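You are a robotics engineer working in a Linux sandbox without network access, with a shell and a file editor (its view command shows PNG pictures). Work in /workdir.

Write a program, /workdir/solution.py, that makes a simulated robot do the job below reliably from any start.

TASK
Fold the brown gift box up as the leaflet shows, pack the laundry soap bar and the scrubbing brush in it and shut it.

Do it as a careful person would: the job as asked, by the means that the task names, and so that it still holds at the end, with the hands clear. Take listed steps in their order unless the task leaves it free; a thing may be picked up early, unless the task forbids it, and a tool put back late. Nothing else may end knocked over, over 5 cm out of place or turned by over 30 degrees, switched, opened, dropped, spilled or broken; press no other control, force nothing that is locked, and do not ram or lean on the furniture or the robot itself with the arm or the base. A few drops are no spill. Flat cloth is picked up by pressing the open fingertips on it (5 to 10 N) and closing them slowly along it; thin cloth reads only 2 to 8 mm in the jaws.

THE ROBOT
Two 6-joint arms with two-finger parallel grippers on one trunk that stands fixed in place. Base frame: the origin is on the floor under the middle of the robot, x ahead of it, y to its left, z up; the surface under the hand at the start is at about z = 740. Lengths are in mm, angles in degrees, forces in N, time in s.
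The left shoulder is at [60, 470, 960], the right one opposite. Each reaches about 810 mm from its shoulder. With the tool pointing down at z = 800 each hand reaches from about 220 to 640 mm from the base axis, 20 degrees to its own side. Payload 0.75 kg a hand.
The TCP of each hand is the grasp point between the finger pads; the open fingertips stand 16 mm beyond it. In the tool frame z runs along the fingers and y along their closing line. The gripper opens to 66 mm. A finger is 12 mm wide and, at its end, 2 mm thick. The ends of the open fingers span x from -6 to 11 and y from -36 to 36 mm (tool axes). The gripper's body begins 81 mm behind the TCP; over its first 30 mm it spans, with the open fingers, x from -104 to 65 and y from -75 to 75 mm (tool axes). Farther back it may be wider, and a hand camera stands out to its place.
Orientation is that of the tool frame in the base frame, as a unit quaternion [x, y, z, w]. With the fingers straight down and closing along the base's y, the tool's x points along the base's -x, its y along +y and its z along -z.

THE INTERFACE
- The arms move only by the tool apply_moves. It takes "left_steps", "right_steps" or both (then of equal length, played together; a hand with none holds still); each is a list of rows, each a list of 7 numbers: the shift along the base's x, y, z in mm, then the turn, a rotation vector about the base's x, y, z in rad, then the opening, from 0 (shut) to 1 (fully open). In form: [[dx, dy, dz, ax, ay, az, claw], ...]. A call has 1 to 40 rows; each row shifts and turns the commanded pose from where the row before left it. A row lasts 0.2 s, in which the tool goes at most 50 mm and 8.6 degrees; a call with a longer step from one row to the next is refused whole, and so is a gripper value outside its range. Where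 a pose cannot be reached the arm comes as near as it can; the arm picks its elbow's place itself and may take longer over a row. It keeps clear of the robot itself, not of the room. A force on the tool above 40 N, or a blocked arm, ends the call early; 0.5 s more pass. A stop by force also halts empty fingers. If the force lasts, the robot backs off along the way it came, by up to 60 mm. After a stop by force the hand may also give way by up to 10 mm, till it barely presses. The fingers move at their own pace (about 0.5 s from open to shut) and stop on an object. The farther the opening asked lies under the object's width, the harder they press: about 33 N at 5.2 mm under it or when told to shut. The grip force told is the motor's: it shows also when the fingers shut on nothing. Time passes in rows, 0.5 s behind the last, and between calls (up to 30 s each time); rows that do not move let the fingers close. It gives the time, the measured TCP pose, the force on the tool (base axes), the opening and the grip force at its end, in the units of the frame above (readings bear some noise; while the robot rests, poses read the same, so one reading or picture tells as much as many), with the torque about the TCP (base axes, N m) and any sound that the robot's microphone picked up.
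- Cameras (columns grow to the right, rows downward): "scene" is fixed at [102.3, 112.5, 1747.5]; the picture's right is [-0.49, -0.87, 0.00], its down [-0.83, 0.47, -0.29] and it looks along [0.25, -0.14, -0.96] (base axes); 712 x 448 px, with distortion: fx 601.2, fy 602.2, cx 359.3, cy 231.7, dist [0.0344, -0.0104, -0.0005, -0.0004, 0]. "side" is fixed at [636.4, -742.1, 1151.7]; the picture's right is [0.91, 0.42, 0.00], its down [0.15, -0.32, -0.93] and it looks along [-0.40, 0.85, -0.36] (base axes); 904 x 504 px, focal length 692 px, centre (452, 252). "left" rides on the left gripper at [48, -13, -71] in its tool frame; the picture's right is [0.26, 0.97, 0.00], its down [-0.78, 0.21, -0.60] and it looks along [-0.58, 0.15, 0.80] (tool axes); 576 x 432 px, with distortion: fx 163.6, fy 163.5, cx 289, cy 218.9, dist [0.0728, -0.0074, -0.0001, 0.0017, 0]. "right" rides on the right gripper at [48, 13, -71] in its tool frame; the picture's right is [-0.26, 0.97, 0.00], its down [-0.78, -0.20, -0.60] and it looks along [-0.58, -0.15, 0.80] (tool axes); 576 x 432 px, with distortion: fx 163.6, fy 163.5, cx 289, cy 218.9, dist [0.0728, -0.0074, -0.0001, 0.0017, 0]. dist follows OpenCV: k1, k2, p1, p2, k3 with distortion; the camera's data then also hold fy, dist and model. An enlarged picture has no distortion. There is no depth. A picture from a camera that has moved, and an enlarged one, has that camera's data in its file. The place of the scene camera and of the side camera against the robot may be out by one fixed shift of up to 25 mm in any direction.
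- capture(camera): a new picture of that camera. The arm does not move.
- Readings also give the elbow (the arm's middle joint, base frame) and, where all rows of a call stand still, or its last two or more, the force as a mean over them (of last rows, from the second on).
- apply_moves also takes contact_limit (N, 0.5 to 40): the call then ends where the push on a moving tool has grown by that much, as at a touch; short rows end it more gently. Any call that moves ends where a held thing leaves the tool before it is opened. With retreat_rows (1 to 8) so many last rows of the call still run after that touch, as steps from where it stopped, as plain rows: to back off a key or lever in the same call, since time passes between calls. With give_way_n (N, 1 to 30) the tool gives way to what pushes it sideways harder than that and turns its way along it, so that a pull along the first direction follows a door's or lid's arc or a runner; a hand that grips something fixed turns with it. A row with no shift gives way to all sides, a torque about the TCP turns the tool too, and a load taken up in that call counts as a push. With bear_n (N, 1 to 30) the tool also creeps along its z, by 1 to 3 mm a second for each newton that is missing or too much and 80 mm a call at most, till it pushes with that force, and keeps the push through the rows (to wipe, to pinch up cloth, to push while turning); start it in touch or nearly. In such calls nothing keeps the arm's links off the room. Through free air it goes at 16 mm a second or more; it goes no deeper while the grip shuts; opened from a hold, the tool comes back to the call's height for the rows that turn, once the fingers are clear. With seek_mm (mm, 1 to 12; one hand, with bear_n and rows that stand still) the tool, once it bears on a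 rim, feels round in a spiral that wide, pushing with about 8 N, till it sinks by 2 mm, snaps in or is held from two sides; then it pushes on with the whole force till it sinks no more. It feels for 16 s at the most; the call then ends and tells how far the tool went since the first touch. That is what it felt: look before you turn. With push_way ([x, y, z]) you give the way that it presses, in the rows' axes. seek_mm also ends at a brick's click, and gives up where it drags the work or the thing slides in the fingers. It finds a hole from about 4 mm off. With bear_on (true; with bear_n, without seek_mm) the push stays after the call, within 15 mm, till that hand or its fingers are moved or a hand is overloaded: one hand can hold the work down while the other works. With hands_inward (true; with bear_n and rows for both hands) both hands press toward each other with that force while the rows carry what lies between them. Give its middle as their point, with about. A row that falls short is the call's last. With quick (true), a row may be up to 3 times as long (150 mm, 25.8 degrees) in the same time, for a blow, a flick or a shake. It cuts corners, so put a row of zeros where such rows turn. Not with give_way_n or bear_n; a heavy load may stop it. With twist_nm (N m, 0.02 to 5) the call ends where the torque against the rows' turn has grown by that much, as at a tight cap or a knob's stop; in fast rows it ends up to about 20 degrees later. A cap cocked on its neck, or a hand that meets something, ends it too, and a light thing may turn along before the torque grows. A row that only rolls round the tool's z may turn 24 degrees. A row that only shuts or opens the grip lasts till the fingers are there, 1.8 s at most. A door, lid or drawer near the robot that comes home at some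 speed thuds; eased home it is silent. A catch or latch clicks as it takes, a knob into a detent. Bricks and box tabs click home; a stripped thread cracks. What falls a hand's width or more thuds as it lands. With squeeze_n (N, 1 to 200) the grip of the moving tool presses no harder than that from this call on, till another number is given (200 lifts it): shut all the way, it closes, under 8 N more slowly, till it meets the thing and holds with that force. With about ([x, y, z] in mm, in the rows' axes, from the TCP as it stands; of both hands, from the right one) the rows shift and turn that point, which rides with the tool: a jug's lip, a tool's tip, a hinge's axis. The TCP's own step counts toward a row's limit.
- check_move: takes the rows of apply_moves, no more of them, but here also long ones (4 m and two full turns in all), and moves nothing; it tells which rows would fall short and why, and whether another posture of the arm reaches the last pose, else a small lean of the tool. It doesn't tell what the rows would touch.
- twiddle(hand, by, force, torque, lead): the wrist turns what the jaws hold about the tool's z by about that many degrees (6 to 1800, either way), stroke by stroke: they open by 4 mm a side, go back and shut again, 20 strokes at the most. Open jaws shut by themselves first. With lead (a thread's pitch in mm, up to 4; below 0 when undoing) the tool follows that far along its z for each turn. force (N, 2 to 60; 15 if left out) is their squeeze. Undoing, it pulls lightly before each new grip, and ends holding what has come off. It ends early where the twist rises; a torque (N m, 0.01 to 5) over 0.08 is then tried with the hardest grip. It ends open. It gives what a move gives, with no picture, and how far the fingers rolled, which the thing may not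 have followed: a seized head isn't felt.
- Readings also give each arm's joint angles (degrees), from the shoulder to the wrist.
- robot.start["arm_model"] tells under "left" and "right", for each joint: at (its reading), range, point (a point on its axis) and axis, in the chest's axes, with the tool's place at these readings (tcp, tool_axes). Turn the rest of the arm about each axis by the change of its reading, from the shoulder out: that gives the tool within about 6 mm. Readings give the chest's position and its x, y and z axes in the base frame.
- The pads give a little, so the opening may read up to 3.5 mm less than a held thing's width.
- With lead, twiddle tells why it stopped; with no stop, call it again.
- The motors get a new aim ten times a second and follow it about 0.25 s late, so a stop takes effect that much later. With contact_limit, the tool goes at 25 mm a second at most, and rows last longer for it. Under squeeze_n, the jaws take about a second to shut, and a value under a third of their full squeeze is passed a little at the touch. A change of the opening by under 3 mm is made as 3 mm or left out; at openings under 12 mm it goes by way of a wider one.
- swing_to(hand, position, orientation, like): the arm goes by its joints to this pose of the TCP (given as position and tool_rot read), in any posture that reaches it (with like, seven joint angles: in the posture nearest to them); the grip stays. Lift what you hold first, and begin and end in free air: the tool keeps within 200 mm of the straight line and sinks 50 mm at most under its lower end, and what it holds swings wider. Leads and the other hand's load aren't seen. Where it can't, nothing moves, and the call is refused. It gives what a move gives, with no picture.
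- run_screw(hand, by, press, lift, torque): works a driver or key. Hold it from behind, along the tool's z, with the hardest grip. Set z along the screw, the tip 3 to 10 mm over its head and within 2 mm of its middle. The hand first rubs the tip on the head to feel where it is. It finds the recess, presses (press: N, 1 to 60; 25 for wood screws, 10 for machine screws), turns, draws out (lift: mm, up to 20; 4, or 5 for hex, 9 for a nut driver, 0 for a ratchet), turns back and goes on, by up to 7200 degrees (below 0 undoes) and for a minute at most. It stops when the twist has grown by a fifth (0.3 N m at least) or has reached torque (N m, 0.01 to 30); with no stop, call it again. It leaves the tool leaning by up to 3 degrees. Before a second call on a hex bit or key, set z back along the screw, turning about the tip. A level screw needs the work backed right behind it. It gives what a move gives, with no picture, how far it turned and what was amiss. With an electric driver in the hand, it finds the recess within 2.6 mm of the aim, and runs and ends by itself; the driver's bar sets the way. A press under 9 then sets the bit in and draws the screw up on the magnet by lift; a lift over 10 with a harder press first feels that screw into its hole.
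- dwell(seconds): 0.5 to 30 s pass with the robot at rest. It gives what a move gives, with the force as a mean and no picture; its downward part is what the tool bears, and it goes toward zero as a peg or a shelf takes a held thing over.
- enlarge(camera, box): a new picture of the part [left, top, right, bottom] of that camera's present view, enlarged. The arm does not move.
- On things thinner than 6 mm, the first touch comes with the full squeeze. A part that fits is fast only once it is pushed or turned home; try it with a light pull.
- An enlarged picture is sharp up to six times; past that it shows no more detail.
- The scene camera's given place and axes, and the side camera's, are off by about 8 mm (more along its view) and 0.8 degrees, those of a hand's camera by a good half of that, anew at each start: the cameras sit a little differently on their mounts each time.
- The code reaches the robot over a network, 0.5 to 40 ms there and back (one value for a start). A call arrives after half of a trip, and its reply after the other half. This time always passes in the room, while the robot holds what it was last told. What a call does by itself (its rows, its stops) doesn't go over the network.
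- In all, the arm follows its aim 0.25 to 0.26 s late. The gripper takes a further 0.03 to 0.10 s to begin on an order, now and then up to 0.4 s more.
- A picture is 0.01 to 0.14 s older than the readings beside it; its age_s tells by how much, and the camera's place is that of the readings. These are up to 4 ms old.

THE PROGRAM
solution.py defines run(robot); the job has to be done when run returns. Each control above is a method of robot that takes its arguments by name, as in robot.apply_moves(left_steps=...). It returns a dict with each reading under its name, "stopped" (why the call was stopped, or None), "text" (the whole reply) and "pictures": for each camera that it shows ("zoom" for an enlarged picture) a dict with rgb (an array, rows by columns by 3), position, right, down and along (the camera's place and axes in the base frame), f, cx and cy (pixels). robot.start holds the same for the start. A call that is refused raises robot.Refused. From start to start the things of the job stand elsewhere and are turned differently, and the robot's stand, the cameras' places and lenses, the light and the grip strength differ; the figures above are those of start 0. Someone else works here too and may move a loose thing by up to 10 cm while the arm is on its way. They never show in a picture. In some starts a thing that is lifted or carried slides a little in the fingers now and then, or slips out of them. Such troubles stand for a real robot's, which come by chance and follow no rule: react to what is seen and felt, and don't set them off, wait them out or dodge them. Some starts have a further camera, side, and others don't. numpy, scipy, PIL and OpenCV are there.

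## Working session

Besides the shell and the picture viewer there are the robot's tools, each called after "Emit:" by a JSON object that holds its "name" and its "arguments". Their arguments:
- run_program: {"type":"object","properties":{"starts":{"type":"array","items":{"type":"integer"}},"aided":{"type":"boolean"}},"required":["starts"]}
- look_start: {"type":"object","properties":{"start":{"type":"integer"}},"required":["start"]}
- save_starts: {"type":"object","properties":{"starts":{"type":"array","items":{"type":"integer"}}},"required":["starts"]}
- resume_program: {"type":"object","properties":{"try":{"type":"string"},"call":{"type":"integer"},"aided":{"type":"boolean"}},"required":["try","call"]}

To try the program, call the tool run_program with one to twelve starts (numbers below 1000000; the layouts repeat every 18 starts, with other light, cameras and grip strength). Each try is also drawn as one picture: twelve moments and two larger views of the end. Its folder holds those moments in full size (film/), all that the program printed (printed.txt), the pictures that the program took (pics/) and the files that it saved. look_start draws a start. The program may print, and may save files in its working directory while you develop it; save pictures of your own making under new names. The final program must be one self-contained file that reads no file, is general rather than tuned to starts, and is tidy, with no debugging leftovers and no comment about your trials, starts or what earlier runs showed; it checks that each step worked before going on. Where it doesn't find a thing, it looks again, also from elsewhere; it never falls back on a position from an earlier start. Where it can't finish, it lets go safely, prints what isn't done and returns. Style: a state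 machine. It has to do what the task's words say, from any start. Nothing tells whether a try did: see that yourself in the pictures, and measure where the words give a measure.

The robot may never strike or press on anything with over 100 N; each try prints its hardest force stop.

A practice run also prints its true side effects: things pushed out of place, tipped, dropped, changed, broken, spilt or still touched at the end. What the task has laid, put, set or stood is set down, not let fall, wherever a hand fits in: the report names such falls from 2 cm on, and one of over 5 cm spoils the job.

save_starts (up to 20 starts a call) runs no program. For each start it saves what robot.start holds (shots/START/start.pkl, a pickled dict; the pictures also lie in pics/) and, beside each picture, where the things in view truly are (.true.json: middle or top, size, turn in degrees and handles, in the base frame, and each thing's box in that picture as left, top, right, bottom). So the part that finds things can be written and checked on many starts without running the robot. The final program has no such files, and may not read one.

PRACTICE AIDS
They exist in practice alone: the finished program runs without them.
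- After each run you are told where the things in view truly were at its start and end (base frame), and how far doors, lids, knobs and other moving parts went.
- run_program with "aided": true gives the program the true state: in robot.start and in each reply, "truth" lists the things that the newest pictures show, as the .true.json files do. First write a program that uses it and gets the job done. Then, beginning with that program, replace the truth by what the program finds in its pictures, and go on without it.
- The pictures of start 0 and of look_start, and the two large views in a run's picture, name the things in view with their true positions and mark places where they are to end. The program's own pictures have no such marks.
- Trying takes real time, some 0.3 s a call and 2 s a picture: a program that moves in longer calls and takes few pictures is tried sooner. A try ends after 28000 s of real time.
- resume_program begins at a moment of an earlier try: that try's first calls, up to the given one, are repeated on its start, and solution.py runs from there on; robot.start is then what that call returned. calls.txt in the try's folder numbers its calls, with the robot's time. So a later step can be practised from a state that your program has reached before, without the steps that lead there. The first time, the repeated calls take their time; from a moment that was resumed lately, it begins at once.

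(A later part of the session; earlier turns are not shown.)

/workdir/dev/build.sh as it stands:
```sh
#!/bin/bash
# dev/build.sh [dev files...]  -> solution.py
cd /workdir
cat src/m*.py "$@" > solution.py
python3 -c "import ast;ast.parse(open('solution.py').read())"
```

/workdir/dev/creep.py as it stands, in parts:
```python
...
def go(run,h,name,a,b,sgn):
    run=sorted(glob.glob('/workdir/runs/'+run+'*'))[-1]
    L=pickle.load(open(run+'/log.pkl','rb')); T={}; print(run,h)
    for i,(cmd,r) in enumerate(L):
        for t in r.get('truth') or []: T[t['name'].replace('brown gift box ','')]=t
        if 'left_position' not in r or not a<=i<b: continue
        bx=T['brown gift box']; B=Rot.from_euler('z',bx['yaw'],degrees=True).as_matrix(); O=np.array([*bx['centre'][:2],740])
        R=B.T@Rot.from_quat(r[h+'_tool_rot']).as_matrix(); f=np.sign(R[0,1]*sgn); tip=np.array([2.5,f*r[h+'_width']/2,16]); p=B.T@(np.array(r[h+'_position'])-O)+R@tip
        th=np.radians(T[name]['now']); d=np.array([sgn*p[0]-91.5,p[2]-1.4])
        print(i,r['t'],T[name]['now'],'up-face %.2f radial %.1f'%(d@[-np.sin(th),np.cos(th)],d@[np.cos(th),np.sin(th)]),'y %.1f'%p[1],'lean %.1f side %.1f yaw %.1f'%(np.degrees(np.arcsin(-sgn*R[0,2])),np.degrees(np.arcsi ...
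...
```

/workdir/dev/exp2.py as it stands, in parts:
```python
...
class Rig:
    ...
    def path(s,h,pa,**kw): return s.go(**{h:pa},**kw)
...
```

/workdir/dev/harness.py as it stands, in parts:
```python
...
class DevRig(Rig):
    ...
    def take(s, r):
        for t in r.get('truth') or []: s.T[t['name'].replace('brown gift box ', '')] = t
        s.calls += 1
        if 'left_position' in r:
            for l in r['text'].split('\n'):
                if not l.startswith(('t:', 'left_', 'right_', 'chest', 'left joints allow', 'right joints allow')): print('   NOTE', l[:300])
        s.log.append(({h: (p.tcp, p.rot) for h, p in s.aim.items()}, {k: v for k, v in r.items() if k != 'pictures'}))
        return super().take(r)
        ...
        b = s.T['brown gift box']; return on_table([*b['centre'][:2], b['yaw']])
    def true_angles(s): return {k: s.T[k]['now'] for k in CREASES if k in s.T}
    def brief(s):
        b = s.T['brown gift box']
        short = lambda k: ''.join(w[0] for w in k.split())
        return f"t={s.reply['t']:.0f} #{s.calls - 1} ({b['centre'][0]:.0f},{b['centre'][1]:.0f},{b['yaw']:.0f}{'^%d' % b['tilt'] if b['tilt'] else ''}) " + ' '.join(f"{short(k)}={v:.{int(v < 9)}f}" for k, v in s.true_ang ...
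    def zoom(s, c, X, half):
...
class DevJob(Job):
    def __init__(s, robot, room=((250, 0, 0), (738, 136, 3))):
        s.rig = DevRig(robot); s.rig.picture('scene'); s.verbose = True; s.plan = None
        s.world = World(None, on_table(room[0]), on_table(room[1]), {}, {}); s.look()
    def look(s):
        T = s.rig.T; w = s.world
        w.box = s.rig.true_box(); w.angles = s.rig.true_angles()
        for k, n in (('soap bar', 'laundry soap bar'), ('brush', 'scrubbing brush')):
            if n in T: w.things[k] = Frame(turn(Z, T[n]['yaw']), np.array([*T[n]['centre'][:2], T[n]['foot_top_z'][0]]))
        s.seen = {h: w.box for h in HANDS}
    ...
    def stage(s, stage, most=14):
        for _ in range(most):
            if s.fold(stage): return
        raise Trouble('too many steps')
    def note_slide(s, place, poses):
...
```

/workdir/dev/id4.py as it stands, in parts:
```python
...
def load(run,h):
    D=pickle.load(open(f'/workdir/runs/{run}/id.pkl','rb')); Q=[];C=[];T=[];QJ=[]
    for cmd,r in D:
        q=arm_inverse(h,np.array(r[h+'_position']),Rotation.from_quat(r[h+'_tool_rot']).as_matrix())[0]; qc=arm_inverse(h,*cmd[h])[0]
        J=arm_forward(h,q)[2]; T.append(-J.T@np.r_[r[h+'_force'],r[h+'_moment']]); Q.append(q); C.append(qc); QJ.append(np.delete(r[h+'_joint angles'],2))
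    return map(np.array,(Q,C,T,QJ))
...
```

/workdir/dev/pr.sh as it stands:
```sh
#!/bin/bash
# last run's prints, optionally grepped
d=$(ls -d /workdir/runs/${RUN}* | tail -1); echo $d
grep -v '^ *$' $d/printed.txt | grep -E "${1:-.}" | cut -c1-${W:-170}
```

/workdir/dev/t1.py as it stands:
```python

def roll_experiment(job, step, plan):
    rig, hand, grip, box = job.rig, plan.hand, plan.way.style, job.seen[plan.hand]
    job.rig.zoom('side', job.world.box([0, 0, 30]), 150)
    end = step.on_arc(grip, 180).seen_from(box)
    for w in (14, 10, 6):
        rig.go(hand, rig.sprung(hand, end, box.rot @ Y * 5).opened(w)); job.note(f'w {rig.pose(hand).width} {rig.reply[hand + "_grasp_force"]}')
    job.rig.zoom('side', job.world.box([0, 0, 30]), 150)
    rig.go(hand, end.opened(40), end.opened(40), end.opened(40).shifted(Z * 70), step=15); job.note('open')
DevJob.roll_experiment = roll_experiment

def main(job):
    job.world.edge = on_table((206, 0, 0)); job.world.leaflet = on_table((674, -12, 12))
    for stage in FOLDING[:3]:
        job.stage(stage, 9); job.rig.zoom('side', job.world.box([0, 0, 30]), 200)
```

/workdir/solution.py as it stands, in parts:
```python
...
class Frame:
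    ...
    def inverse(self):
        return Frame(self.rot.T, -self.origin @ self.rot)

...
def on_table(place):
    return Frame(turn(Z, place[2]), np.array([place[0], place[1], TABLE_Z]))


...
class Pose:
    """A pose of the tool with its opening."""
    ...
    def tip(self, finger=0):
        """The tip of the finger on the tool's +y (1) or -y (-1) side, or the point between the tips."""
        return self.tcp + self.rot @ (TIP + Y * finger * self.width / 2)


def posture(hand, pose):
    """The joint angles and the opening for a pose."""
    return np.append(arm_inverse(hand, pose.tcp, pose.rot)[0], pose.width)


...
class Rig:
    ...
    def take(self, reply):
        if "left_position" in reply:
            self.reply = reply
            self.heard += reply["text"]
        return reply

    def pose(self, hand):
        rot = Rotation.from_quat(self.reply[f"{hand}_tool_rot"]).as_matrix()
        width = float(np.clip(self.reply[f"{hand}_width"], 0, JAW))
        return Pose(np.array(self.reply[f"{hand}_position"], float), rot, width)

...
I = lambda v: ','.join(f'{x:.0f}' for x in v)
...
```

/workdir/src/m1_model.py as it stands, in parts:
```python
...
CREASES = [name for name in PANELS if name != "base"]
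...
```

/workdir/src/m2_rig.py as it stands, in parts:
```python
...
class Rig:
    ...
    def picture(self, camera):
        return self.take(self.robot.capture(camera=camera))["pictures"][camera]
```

```bash
cd /workdir; python3 - <<'E'
s=open('dev/harness.py').read()
s=s.replace("s.rig = DevRig(robot); s.rig.picture('scene');","s.rig = DevRig(robot); s.rig.picture('side'); s.rig.picture('scene');")
s=s.replace("""        for _ in range(most):
            if s.fold""","""        for _ in range(most):
            s.look()
            if s.fold""")
s=s.replace("def true_angles(s): return {k: s.T[k]['now'] for k in CREASES if k in s.T}","def true_angles(s): return {k: s.T[k]['now'] if k in s.T else 0.0 for k in CREASES}")
s=s.replace("""        for t in r.get('truth') or []: s.T[t['name'].replace('brown gift box ', '')] = t
        s.calls""","""        for t in r.get('truth') or []: s.T[t['name'].replace('brown gift box ', '')] = t
        if r.get('truth'): s.fresh = {t['name'].replace('brown gift box ', '') for t in r['truth']}
        s.calls""")
s=s.replace("""f"{short(k)}={v:.{int(v < 9)}f}" for""","""f"{short(k)}={v:.{int(abs(v) < 9)}f}{'' if k in s.fresh else '?'}" for""")
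open('dev/harness.py','w').write(s)
E
dev/build.sh dev/harness.py dev/t1.py && echo ok
```

```text
ok
```

Emit:
{"name": "resume_program", "arguments": {"try": "033_start15", "call": 97, "aided": true}}

```text
start 15: the program ran to its end; ended at 366 s after 189 calls; force stops 1, the hardest at 40 N; side effects: gift box inner is still touched; picture: runs/037_start15/film.png
truly, at the start (base frame, mm): brown gift box middle [398.0, 58.0, 741.0], turned 38.0 degrees; laundry soap bar middle [357.0, -330.0, 754.0], turned 12.0 degrees; brown gift box inside top [397.0, 60.0, 743.0], turned 38.0 degrees; scrubbing brush middle [336.0, -225.0, 755.0], turned 8.0 degrees; brown gift box back wall middle [333.0, 141.0, 741.0], turned to -0.0 degrees (shut 90.0, open 0.0); brown gift box left back ear middle [240.0, 65.0, 741.0], turned to 0.0 degrees (shut 90.0, open 0.0); brown gift box left side middle [303.0, -16.0, 741.0], turned to 0.0 degrees (shut 90.0, open 0.0); brown gift box lid middle [271.0, 220.0, 741.0], turned to -0.0 degrees (shut 90.0, open 0.0); brown gift box right back ear middle [429.0, 213.0, 741.0], turned to 0.0 degrees (shut 90.0, open 0.0); brown gift box right side middle [493.0, 133.0, 741.0], turned to -0.0 degrees (shut 90.0, open 0.0); brown gift box left lid wing middle [184.0, 156.0, 741.0], turned to 0.0 degrees (shut 90.0, open 0.0); brown gift box left front ear middle [367.0, -96.0, 741.0], turned to -0.0 degrees (shut 90.0, open 0.0); brown gift box front wall middle [463.0, -24.0, 741.0], turned to -0.0 degrees (shut 90.0, open 0.0); brown gift box right lid wing middle [355.0, 290.0, 741.0], turned to 0.0 degrees (shut 90.0, open 0.0); brown gift box wall top middle [483.0, -50.0, 741.0], turned to -0.0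 degrees (shut 90.0, open 0.0); brown gift box right front ear middle [556.0, 52.0, 741.0], turned to -0.0 degrees (shut 90.0, open 0.0)
truly, at the end (base frame, mm): brown gift box middle [387.0, 72.0, 741.0], turned -18.0 degrees; laundry soap bar middle [357.0, -330.0, 754.0], turned 12.0 degrees; brown gift box inside top [388.0, 74.0, 743.0], turned -18.0 degrees; scrubbing brush middle [336.0, -225.0, 755.0], turned 8.0 degrees; brown gift box wall top middle [368.0, 12.0, 800.0], turned to 30.6 degrees (shut 90.0, open 0.0); brown gift box inner wall middle [377.0, 41.0, 809.0], turned to 34.5 degrees (shut 90.0, open 0.0); brown gift box front wall middle [365.0, 5.0, 770.0], turned to 101.6 degrees (shut 90.0, open 0.0); brown gift box back wall middle [420.0, 172.0, 742.0], turned to 0.0 degrees (shut 90.0, open 0.0); brown gift box left back ear middle [340.0, 167.0, 779.0], turned to 86.1 degrees (shut 90.0, open 0.0); brown gift box right back ear middle [480.0, 118.0, 779.0], turned to 90.9 degrees (shut 90.0, open 0.0); brown gift box left front ear middle [293.0, 48.0, 775.0], turned to 135.5 degrees (shut 90.0, open 0.0); brown gift box right front ear middle [449.0, -3.0, 776.0], turned to 134.7 degrees (shut 90.0, open 0.0); brown gift box left side middle [290.0, 104.0, 768.0], turned to 69.3 degrees (shut 90.0, open 0.0); brown gift box right side middle [484.0, 41.0, 768.0], turned to 69.1 degrees (shut 90.0, open 0.0); brown gift box lid middle [451.0, 267.0, 742.0], turned to -0.1 degrees (shut 90.0, open 0.0); brown gift box left lid wing middle [348.0, 304.0, 742.0], turned to 0.1 degrees (shut 90.0, open 0.0)
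truly, parts that move: brown gift box back wall turns from 90 (shut) to 0 (open) degrees: -0 at the start, -0 to -0 on the way, 0 at the end; brown gift box left back ear turns from 90 (shut) to 0 (open) degrees: 0 at the start, -25.5 to 164.6 on the way, 86.1 at the end; brown gift box left side turns from 90 (shut) to 0 (open) degrees: 0 at the start, 0 to 83.9 on the way, 69.3 at the end; brown gift box lid turns from 90 (shut) to 0 (open) degrees: -0 at the start, -0.1 to -0 on the way, -0.1 at the end; brown gift box right back ear turns from 90 (shut) to 0 (open) degrees: 0 at the start, -33.5 to 172 on the way, 90.9 at the end; brown gift box right side turns from 90 (shut) to 0 (open) degrees: -0 at the start, -0 to 87.8 on the way, 69.1 at the end; brown gift box left lid wing turns from 90 (shut) to 0 (open) degrees: 0 at the start, 0 to 0.1 on the way, 0.1 at the end; brown gift box left front ear turns from 90 (shut) to 0 (open) degrees: -0 at the start, -25.5 to 171.9 on the way, 135.5 at the end
```

```bash
cd /workdir; W=200 dev/pr.sh | sed -e 's/ A [-0-9,]*//' | awk '/^==|done|NOTE|END|Trouble/{print; next} {print substr($0,1,150)}' | head -150
```

```text
/workdir/runs/037_start15
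== TuckEar left front ear right cost 1.2 z 3,2,-9 tip -96,-106,24 anchor 25,25,3 -1,-2,-10
   lag [-5. -0. -4.] tip -103,-118,21 F 6,0,-2 t=133 #15 (404,60,40) ls=84 lfe=-13 lbe=-26 rs=85 rfe=-34 rbe=-34
   lag [ 0. -2. -1.] tip -87,-115,19 F 7,1,-1 t=134 #16 (404,60,40) ls=84 lfe=3.7 lbe=-26 rs=85 rfe=-34 rbe=-34
   lag [ 3. -3.  0.] tip -72,-108,20 F 7,2,-1 t=135 #17 (404,60,40) ls=84 lfe=28 lbe=-26 rs=85 rfe=-34 rbe=-34
   lag [ 3. -2.  1.] tip -58,-98,21 F 6,2,-2 t=136 #18 (404,60,40) ls=84 lfe=54 lbe=-26 rs=85 rfe=-34 rbe=-34
   lag [ 7. -3.  3.] tip -48,-82,31 F 7,2,-0 t=137 #19 (404,60,40) ls=80 lfe=82 lbe=-26 rs=85 rfe=-34 rbe=-34
   lag [3. 0. 4.] tip -47,-63,42 F -1,-0,3 t=138 #20 (404,60,40) ls=80 lfe=112 lbe=-26 rs=85 rfe=-34 rbe=-34
   lag [ 3. -0.  1.] tip -60,-41,47 F -10,-2,3 t=139 #21 (404,60,40) ls=79 lfe=146 lbe=-26 rs=85 rfe=-34 rbe=-34
   lag [-3.  3. -1.] tip -77,-33,44 F -9,-1,1 t=140 #22 (404,60,40) ls=79 lfe=172 lbe=-26 rs=85 rfe=-34 rbe=-34
   lag [-3.  3. -1.] tip -76,-33,44 F 3,1,-4 t=140 #23 (404,60,40) ls=79 lfe=172 lbe=-25 rs=85 rfe=-34 rbe=-34
   done t=146 #27 (404,60,40) ls=79 lfe=91 lbe=-25 rs=85 rfe=-34 rbe=-34
== TuckEar right back ear left cost 1.3 z -3,-2,-9 tip 102,98,25 anchor -50,-25,3 2,1,-10
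   lag [4. 4. 0.] tip 106,112,17 F -3,6,2 t=162 #36 (404,60,40) ls=79 lfe=91 lbe=-25 rs=85 rfe=-34 rbe=-14
   lag [ 0.  2. -1.] tip 91,116,19 F -3,6,3 t=163 #37 (404,60,40) ls=79 lfe=91 lbe=-25 rs=85 rfe=-34 rbe=14
   lag [-1.  2. -1.] tip 73,111,20 F 1,-4,-2 t=164 #38 (404,60,40) ls=79 lfe=91 lbe=-25 rs=88 rfe=-34 rbe=39
   lag [-2. -1. -1.] tip 60,101,21 F 1,-5,-2 t=165 #39 (404,60,40) ls=79 lfe=91 lbe=-25 rs=88 rfe=-34 rbe=61
   lag [-4. -3. -0.] tip 50,90,32 F -1,-1,5 t=166 #40 (404,60,40) ls=79 lfe=91 lbe=-25 rs=85 rfe=-34 rbe=81
   lag [-4. -3.  0.] tip 47,67,44 F 1,-6,-3 t=167 #41 (404,60,40) ls=79 lfe=91 lbe=-25 rs=84 rfe=-34 rbe=112
   lag [-1.  1. -1.] tip 55,42,48 F 2,-5,-2 t=168 #42 (404,60,40) ls=79 lfe=91 lbe=-25 rs=82 rfe=-34 rbe=135
   lag [-1. -2.  0.] tip 77,30,43 F 4,-7,-4 t=169 #43 (404,60,40) ls=79 lfe=91 lbe=-25 rs=82 rfe=-34 rbe=172
   lag [-1. -1.  0.] tip 77,29,43 F 1,-2,-4 t=170 #44 (404,60,40) ls=79 lfe=91 lbe=-25 rs=82 rfe=-34 rbe=172
   done t=176 #48 (405,60,40) ls=79 lfe=91 lbe=-25 rs=82 rfe=-34 rbe=91
== Slide 367,60,333 cpu 15
   slide 402,60,34 lag -0,1,0 F 7,2,-14 lag 1,1,0 F -9,-6,-13 t=200 #56 (402,59,34) ls=79 lf
   slide 398,60,28 lag 1,2,0 F 10,1,-15 lag 2,1,1 F -9,-6,-12 t=202 #57 (400,58,29) ls=79 lf
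   slide 395,60,22 lag -1,0,0 F 9,0,-13 lag 2,-0,1 F -8,-6,-11 t=203 #58 (398,58,24) ls=79 lf
   slide 391,60,16 lag 0,-0,0 F 10,-2,-13 lag 1,-1,2 F -9,-4,-12 t=204 #59 (396,58,19) ls=79 lf
   slide 388,60,10 lag 0,0,0 F 11,-1,-17 lag 2,-0,2 F -9,-5,-12 t=205 #60 (393,57,13) ls=79 lf
   slide 384,60,3 lag -1,0,0 F 10,-2,-14 lag 3,1,3 F -7,-3,-10 t=206 #61 (391,56,8) ls=79 lfe
   slide 381,60,-3 lag -0,-1,0 F 12,-4,-16 lag 1,1,3 F -7,-2,-12 t=207 #62 (390,55,3) ls=79 lfe
   slide 377,60,-9 lag -1,-1,0 F 10,-6,-15 lag 1,2,4 F -8,-2,-11 t=208 #63 (388,54,-2) ls=79 lf
   slide 374,60,-15 lag -1,-3,0 F 10,-6,-14 lag 0,2,4 F -8,-2,-11 t=210 #64 (386,54,-7) ls=79 lf
   slide 370,60,-21 lag -1,-5,0 F 10,-8,-15 lag -6,4,5 F -5,8,-21 t=211 #65 (387,54,-12) ls=79 l
   slide 367,60,-27 lag -3,-6,0 F 8,-10,-15 lag -5,2,5 F -6,7,-18 t=212 #66 (383,55,-17) ls=79 l
   slide 367,60,-27 lag -4,-5,0 F 3,-5,-16 lag 5,-2,4 F -6,-1,-8 t=213 #67 (379,57,-19) ls=79 l
   done t=215 #69 (379,57,-19) ls=79 lfe=91 lbe=-25? rs=82? rfe=-34 rbe=91
== TuckEar left back ear left cost 1.2 z -0,-3,-9 tip -113,80,12 anchor 0,-50,3 -1,2,-10
   lag [-7. -0. -1.] tip -115,113,15 F 4,-1,-3 t=230 #78 (380,59,-19) ls=79 lfe=91 lbe=-17 rs=82 rfe=-34 rbe=91
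   lag [ 1.  2. -1.] tip -87,115,20 F 5,-1,-1 t=232 #79 (380,59,-19) ls=80 lfe=91 lbe=11 rs=82 rfe=-34 rbe=91
   lag [2. 1. 0.] tip -73,110,21 F 5,-2,-1 t=233 #80 (380,59,-19) ls=81 lfe=91 lbe=31 rs=82 rfe=-34 rbe=91
   lag [1. 1. 0.] tip -60,97,25 F 5,-4,-2 t=234 #81 (380,59,-19) ls=80 lfe=91 lbe=63 rs=82 rfe=-34 rbe=91
   lag [4. 2. 0.] tip -56,78,37 F 0,-1,4 t=235 #82 (380,59,-19) ls=73 lfe=91 lbe=94 rs=82 rfe=-34 rbe=91
   lag [3. 1. 1.] tip -58,57,47 F -0,-1,4 t=236 #83 (380,59,-19) ls=73 lfe=91 lbe=120 rs=82 rfe=-34 rbe=91
   lag [ 3. -0.  1.] tip -69,37,47 F -6,3,3 t=237 #84 (380,59,-19) ls=68 lfe=91 lbe=144 rs=82 rfe=-34 rbe=91
   lag [-0. -3.  1.] tip -86,26,41 F -7,2,3 t=238 #85 (380,59,-19) ls=64 lfe=91 lbe=165 rs=82 rfe=-34 rbe=91
   lag [ 0.  0. -0.] tip -85,23,43 F -1,-0,3 t=238 #86 (380,59,-19) ls=64 lfe=91 lbe=164 rs=82 rfe=-34 rbe=91
   done t=244 #90 (381,60,-19) ls=67 lfe=91 lbe=86 rs=82 rfe=-34 rbe=91
== TuckEar right front ear right cost 1.7 z -2,4,-9 tip 109,-118,10 anchor -0,50,3 0,0,-10
   lag [ 0. -0. -1.] tip 116,-111,17 F -6,-6,0 t=254 #100 (381,59,-19) ls=67 lfe=91 lbe=86 rs=82 rfe=-17 rbe=91
   lag [ 2. -0.  1.] tip 95,-117,17 F -5,-4,2 t=255 #101 (381,60,-19) ls=67 lfe=91 lbe=86 rs=82 rfe=12 rbe=91
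   lag [ 6. -2.  3.] tip 70,-114,17 F -4,-5,4 t=256 #102 (381,60,-19) ls=67 lfe=91 lbe=86 rs=82 rfe=41 rbe=91
   lag [-3. -0. -1.] tip 63,-101,23 F 3,6,-2 t=257 #103 (380,60,-19) ls=67 lfe=91 lbe=86 rs=82 rfe=58 rbe=91
   lag [-1.  2. -0.] tip 51,-87,35 F -0,0,4 t=258 #104 (380,60,-19) ls=67 lfe=91 lbe=86 rs=80 rfe=79 rbe=91
   lag [-6.  3. -0.] tip 57,-60,47 F 2,6,-0 t=259 #105 (380,60,-19) ls=67 lfe=91 lbe=86 rs=74 rfe=109 rbe=91
   lag [-5.  5.  0.] tip 69,-44,47 F 5,8,-1 t=260 #106 (380,60,-19) ls=67 lfe=91 lbe=86 rs=66 rfe=131 rbe=91
   lag [-5.  6.  2.] tip 83,-33,43 F 5,8,-1 t=261 #107 (380,60,-19) ls=67 lfe=91 lbe=86 rs=59 rfe=156 rbe=91
   lag [-4.  1. -3.] tip 80,-28,48 F 1,2,-0 t=262 #108 (380,60,-19) ls=67 lfe=91 lbe=86 rs=59 rfe=152 rbe=91
   done t=268 #112 (380,61,-19) ls=67 lfe=91 lbe=86 rs=69 rfe=81 rbe=91
== Nick inner wall right cost 1.3 z 2,1,-10 tip -1,-169,3
   level out 740.70 bal 1.00 tip 1,-194,1 F 1,4,-11 t=278 #122 (383,66,-19) ls=67 lfe=91 lbe=86 rs=69 rfe=81 rbe=91
   level out 740.63 bal -0.87 tip 1,-193,1 F 2,11,-27 t=279 #123 (383,66,-19) ls=67 lfe=91 lbe=86 rs=69 rfe=81 rbe=91
   pinched 47.6 tip -2,-179,2 F -0,3,-10 t=285 #125 (381,68,-18) ls=67 lfe=91 lbe=86 rs=69 rfe=81 rbe=91
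   level out 740.67 bal 0.79 tip -2,-184,1 F -0,-2,-19 t=290 #131 (381,71,-18) ls=67 lfe=90 lbe=86 rs=69 rfe=81 rbe=91
   level out 740.25 bal 1.00 tip -2,-184,0 F 2,3,-20 t=291 #132 (381,71,-18) ls=67 lfe=90 lbe=86 rs=69 rfe=81 rbe=91
   level out 739.97 bal -0.96 tip -3,-184,-0 F 2,6,-24 t=292 #133 (381,71,-18) ls=67 lfe=90 lbe=86 rs=69 rfe=81 rbe=91
   pinched 48.4 tip -3,-173,1 F -2,3,-9 t=298 #135 (379,75,-17) ls=67 lfe=90 lbe=86 rs=69 rfe=81 rbe=91
   level out 741.33 bal 1.00 tip -3,-175,1 F 1,4,-10 t=306 #144 (380,78,-17) ls=67 lfe=90 lbe=86 rs=69 rfe=81 rbe=91
   level out 740.38 bal 0.92 tip -4,-175,0 F 1,4,-29 t=306 #145 (380,78,-17) ls=67 lfe=90 lbe=86 rs=69 rfe=81 rbe=91
   level out 739.97 bal -0.07 tip -4,-175,-0 F 2,6,-26 t=307 #146 (380,78,-17) ls=67 lfe=90 lbe=86 rs=69 rfe=81 rbe=91
   level out 740.24 bal -0.91 tip -4,-175,0 F 3,8,-26 t=308 #147 (380,78,-17) ls=67 lfe=90 lbe=86 rs=69 rfe=81 rbe=91
   pinched 56.6 tip -4,-169,1 F -0,4,-11 t=314 #149 (380,79,-17) ls=67 lfe=90 lbe=86 rs=69 rfe=81 rbe=91
   bent 56.2 tip -5,-169,5 F 1,6,-30 t=316 #150 (380,79,-17) iw=6.5 ls=67 lfe=90 lbe=86 rs=69 rfe=81 rbe=91
   bent 56.2 tip -5,-168,10 F -1,2,-25 t=317 #151 (380,79,-17) wt=2.5 iw=12 ls=67 lfe=90 lbe=86 rs=69 rfe=81 rbe=91
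   bent 55.8 tip -5,-167,15 F -1,-2,-24 t=318 #152 (380,79,-17) wt=5.5 iw=15 ls=67 lfe=90 lbe=86 rs=69 rfe=81 rbe=91
   bent 55.4 tip -6,-167,20 F -1,-0,-25 t=319 #153 (382,76,-18) wt=5.7 iw=23 ls=67 lfe=90 lbe=86 rs=69 rfe=81 rbe=91
   bent 52.6 tip -6,-166,23 F 0,1,-26 t=321 #154 (382,75,-18) wt=2.2 iw=32 ls=67 lfe=90 lbe=86 rs=69 rfe=81 rbe=91
   done t=324 #157 (383,76,-18) iw=10 ls=67 lfe=90 lbe=86 rs=69 rfe=81 rbe=91
== RaiseFront front wall right cost 0.6 z -2,3,-9 tip 1,-198,8 anchor 0,45,3 -0,-3,-10
   lag [-1. -3. -3.] tip -1,-190,7 F 4,12,-4 t=338 #166 (384,73,-18) wt=-2.0 iw=6.6 ls=67 lfe=90 lbe=86 rs=69 rfe=81 rbe=91
   lag [ 0. -2. -1.] tip -1,-185,26 F 1,6,4 t=339 #167 (384,73,-18) wt=5.2 iw=19 ls=67 lfe=90 lbe=86 rs=69 rfe=81 rbe=91
   lag [3. 1. 2.] tip -2,-163,69 F 0,2,5 t=341 #168 (384,73,-18) fw=17 wt=12 iw=28 ls=67 lfe=90 lbe=86 rs=69 rfe=81 rbe=91
   lag [1. 1. 1.] tip -1,-121,100 F 3,8,-2 t=342 #169 (384,73,-18) fw=43 wt=13 iw=31 ls=67 lfe=90 lbe=86 rs=69 rfe=81 rbe=91
   lag [-1.  2. -1.] tip 1,-74,111 F 2,9,-1 t=344 #170 (384,73,-18) fw=73 wt=11 iw=27 ls=67 lfe=90 lbe=86 rs=69 rfe=82 rbe=91
   done t=349 #174 (384,73,-18) fw=33 wt=1.3 iw=14 ls=67 lfe=90 lbe=86 rs=69 rfe=81 rbe=91
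== RollOver inner wall right cost 3.1 z -2,4,-9 tip -1,-204,49 anchor 0,45,3 -0,-5,-9
   lag [-2. -3. -2.] tip -2,-164,75 F 2,7,-4 t=360 #184 (385,71,-18) fw=48 wt=7.4 iw=23 ls=67 lfe=90 lbe=86 rs=69 rfe=81 rbe=91
   lag [-1. -1. -0.] tip -3,-112,84 F 2,7,-2 t=362 #185 (385,71,-18) fw=80 wt=6.5 iw=22 ls=67 lfe=90 lbe=86 rs=69 rfe=86 rbe=91
   lag [-0. -3. -1.] tip -4,-98,82 F 1,6,-3 t=363 #186 (385,71,-18) fw=91 wt=6.5 iw=21 ls=67 lfe=94 lbe=86 rs=69 rfe=94 rbe=91
   lag [ 1. -0. -0.] tip -4,-87,72 F 0,6,-7 t=364 #187 (385,71,-18) fw=97 wt=13 iw=29 ls=68 lfe=108 lbe=86 rs=70 rfe=110 rbe=91
   lag [ 1. -1. -3.] tip -4,-78,58 F 3,8,-15 t=365 #188 (385,71,-18) fw=101 wt=28 iw=36 ls=70 lfe=127 lbe=86 rs=70 rfe=133 rbe=91
   NOTE stops so far: 1, the hardest at 40 N
   NOTE stopped in row 2 (left hand): the force on the tool passed its limit at 40 N (the readings are from after the stop); the commanded pose is now the measured one
 in path], most=10, note=job.note)
    ~~~~~~~~~~^^^^^^^^^^^^^^^^^^^^^^^^^^^^^^^^^^^^^^^^^^^^^^^^^^^^^^^^^^^^^^^^^^^^^^^^^^^^^^^^^^^^^^^^^^^^^^^^
  File "solution.py", line 416, in follow
    self.go(hand, self.sprung(hand, pose, force + extra), step=step)
    ~~~~~~~^^^^^^^^^^^^^^^^^^^^^^^^^^^^^^^^^^^^^^^^^^^^^^^^^^^^^^^^^
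  File "solution.py", line 384, in go
    self.move({hand: poses}, **options)
    ~~~~~~~~~^^^^^^^^^^^^^^^^^^^^^^^^^^
  File "solution.py", line 381, in move
    raise Trouble(reply["stopped"])
<run_path>.Trouble: stopped in row 2 (left hand): the force on the tool passed its limit at 40 N (the readings are from after the stop); the commanded pose is now the measured one
END t=366 #189 (387,72,-18) fw=102 wt=31 iw=35 ls=69 lfe=136 lbe=86 rs=69 rfe=135 rbe=91
```

View /workdir/runs/037_start15/film.png

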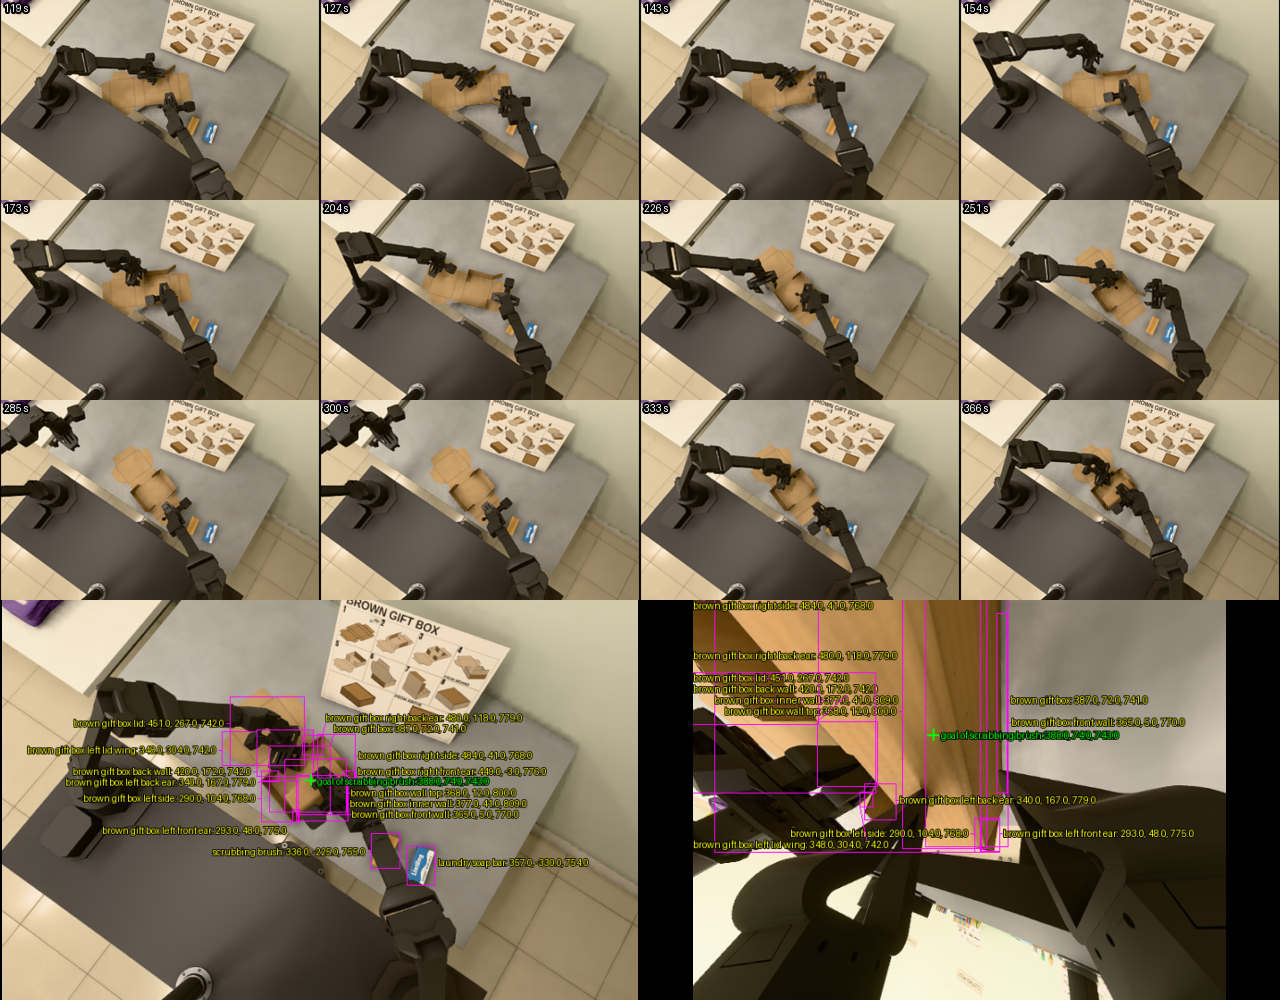

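```bash
cd /workdir
cat > dev/jl.py <<'E'
import pickle,sys,glob; sys.path.insert(0,'/workdir')
from solution import *
run=sorted(glob.glob('/workdir/runs/'+sys.argv[1]+'*'))[-1]; h=sys.argv[2]; a,b=int(sys.argv[3]),int(sys.argv[4]); fg=int(sys.argv[5]) if len(sys.argv)>5 else 0
L=pickle.load(open(run+'/log.pkl','rb')); T={}; last=None; B=None
for i,(cmd,r) in enumerate(L):
    for t in r.get('truth') or []: T[t['name'].replace('brown gift box ','')]=t
    if 'left_position' not in r or not a<=i<b: continue
    bx=T['brown gift box']; B=B or on_table([*bx['centre'][:2],bx['yaw']]).inverse()
    p=Pose(np.array(r[h+'_position']),Rotation.from_quat(r[h+'_tool_rot']).as_matrix(),r[h+'_width']); c=Pose(*cmd[h],p.width)
    q=posture(h,p)[:6]; qc=posture(h,c)[:6]
    print(i,'tip',B(p.tip(fg)),'aim-',B.rot@(c.tip(fg)-p.tip(fg)),'dq',(q-last if last is not None else 0*q).round(1),'err',(qc-q).round(1),'F',I(-B.rot@r[h+'_force']),'w',p.width,bx['centre'][:2]); last=q
E
python3 dev/jl.py 037 right 115 128 1;  python3 dev/jl.py 037 left 176 191
```

```text
115 tip [  -1.6 -135.5    8.2] aim- [ 0.1 -4.2 -2.5] dq [ 0.  0.  0. -0.  0.  0.] err [-0.  -0.1  0.9 -0.5 -0.5  1. ] F 2,6,-6 w 63.6 [381.0, 63.0]
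116 tip [  -0.9 -133.1    8.2] aim- [-0.6 -5.8 -6.5] dq [-0.1  0.1 -0.  -0.1 -0.5  0.3] err [ 0.   0.4  0.9 -0.6 -0.5  0.9] F 2,7,-12 w 65.1 [382.0, 65.0]
117 tip [  -1.3 -131.9    8.1] aim- [ -2.3 -18.9 -18.3] dq [ 0.1  0.   0.1 -0.3 -0.5  0.4] err [-0.1  1.2  1.6  0.   0.6  0.5] F -2,-12,-17 w 65.5 [383.0, 66.0]
118 tip [  -0.7 -131.2    8.8] aim- [ -3.8  -8.8 -12.6] dq [-0.  -0.1 -0.  -0.1 -0.1  0.2] err [ 0.2  1.   0.8  0.  -0.2  0.3] F 0,2,-9 w 65.9 [383.0, 66.0]
119 tip [  -1.3 -131.4    8. ] aim- [ -5.2 -16.9 -22. ] dq [-0.1  0.1 -0.   0.4 -0.1 -0.6] err [ 0.3  1.9  1.4 -0.1  0.1  0.9] F -1,-6,-25 w 65.9 [383.0, 66.0]
120 tip [  -1.  -131.2    8.8] aim- [ -5.   -7.9 -14.2] dq [ 0.  -0.1 -0.  -0.1  0.1 -0. ] err [ 0.4  1.3  0.8 -0.2 -0.4  0.9] F 1,4,-11 w 65.9 [383.0, 66.0]
121 tip [  -1.4 -130.9    7.6] aim- [ -6.4 -15.7 -24. ] dq [ 0.   0.5 -1.1  0.7  1.4 -0.7] err [ 0.5  2.3  1.1 -0.5  0.   1.3] F 2,11,-27 w 64.7 [383.0, 66.0]
122 tip [  -1.1 -129.8    8. ] aim- [ -9.  -10.7 -20.4] dq [ 0.   0.1 -0.2 -0.1 -0.   0.3] err [ 0.9  2.   0.9 -0.3 -0.4  1. ] F -0,10,-13 w 64.7 [383.0, 67.0]
123 tip [  -2.7 -134.4    7.7] aim- [ -7.2 -14.5 -20.7] dq [ 0.3  0.1 -0.1  0.1 -0.7  1.4] err [ 0.6  1.9  1.  -0.5  0.4 -0.4] F -0,3,-10 w 47.6 [381.0, 68.0]
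124 tip [  -1.3 -128.5   23.3] aim- [-1.4 -6.  -3.6] dq [-0.2 -1.9 -0.   0.8  0.8 -1.2] err [ 0.2  0.   0.7 -0.4  0.4  0.6] F -1,-4,4 w 52.6 [381.0, 71.0]
125 tip [  -2.2 -133.7   22.2] aim- [-0.5 -0.8 -0.6] dq [-0.2 -1.1  2.5 -0.4 -0.7  0. ] err [ 0.2  0.1 -0.1 -0.2  0.4  0.6] F -1,-5,4 w 65.9 [381.0, 71.0]
126 tip [  -2.7 -118.4   21.6] aim- [-0.1 -1.7 -0.3] dq [ 0.2  1.5 -2.2  0.9 -1.1 -0.2] err [ 0.2 -0.1  0.3 -0.8  0.1  1.1] F 1,4,-3 w 65.9 [381.0, 71.0]
127 tip [  -3.1 -121.2   11.7] aim- [ 0.3  1.2 -0.5] dq [ 0.4  1.1  0.5 -2.1 -1.   2.4] err [-0.2  0.2 -0.2  0.8 -0.1 -0.8] F 1,3,-7 w 65.9 [381.0, 71.0]
176 tip [ 1.1 45.1  7.3] aim- [-2.6  1.5 -5.5] dq [0. 0. 0. 0. 0. 0.] err [-0.   0.5  0.3 -0.1 -0.3 -0. ] F 6,-3,-9 w 0.0 [385.0, 71.0]
177 tip [ 1.2 45.   6.9] aim- [-21.9   0.6 -24. ] dq [-0.1  0.1 -0.   0.4  0.1 -0.3] err [ 1.   2.1  1.3 -1.3 -0.   0.3] F -6,-0,-22 w 0.0 [385.0, 71.0]
178 tip [ 1.3 45.   6.8] aim- [-20.2  -1.4 -24.2] dq [ 0.  -0.   0.1  0.1 -0.2  0. ] err [ 1.2  2.3  1.  -1.2 -0.2  0.3] F 7,-6,-26 w 0.0 [385.0, 71.0]
179 tip [ 1.  45.2  6.4] aim- [-28.4  -2.4 -28.9] dq [-0.   0.   0.  -0.   0.1  0.1] err [ 1.6  2.6  1.4 -1.6  0.2  0.3] F -8,-1,-27 w 0.0 [385.0, 71.0]
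180 tip [ 1.  45.1  6.8] aim- [-19.5  -2.3 -23.7] dq [ 0.1 -0.1 -0.  -0.4 -0.1  0.3] err [ 1.2  2.3  0.9 -0.8 -0.2 -0.1] F 1,-3,-15 w 0.0 [385.0, 71.0]
181 tip [ 1.  45.1  6.8] aim- [-19.5  -2.3 -23.7] dq [-0.  -0.   0.   0.  -0.   0.1] err [ 1.2  2.3  0.9 -0.8 -0.2 -0.1] F 1,-4,-15 w 0.0 [385.0, 71.0]
182 tip [ 1.  45.   6.8] aim- [-19.5  -2.2 -23.7] dq [ 0.  0. -0. -0.  0.  0.] err [ 1.2  2.3  0.9 -0.8 -0.2 -0.1] F 2,-4,-16 w 0.0 [385.0, 71.0]
183 tip [ 1.  45.   6.8] aim- [-19.5  -2.2 -23.7] dq [0. 0. 0. 0. 0. 0.] err [ 1.2  2.3  0.9 -0.8 -0.2 -0.1] F 1,-3,-15 w 0.0 [385.0, 71.0]
184 tip [ 1.  45.   6.8] aim- [-19.5  -2.2 -23.7] dq [0. 0. 0. 0. 0. 0.] err [ 1.2  2.3  0.9 -0.8 -0.2 -0.1] F 2,-3,-15 w 0.0 [385.0, 71.0]
185 tip [ 1.  45.1  6.7] aim- [-19.5  -2.3 -23.7] dq [ 0.1 -0.   0.  -0.2 -0.1  0.2] err [ 1.1  2.3  0.9 -0.6 -0.1 -0.4] F 1,-3,-14 w 0.0 [385.0, 71.0]
186 tip [ 1.1 45.1  6.6] aim- [-19.6  -2.3 -23.6] dq [ 0.   0.  -0.  -0.2 -0.   0.2] err [ 1.1  2.3  0.9 -0.5 -0.1 -0.5] F 1,-5,-14 w 0.0 [385.0, 71.0]
187 tip [ 1.4 45.4  8.9] aim- [-19.9  -2.6 -25.8] dq [-0.1 -0.2 -0.  -0.   0.3 -0.4] err [ 1.2  2.6  0.9 -0.5 -0.4 -0.1] F 0,0,-1 w 0.0 [387.0, 72.0]
```

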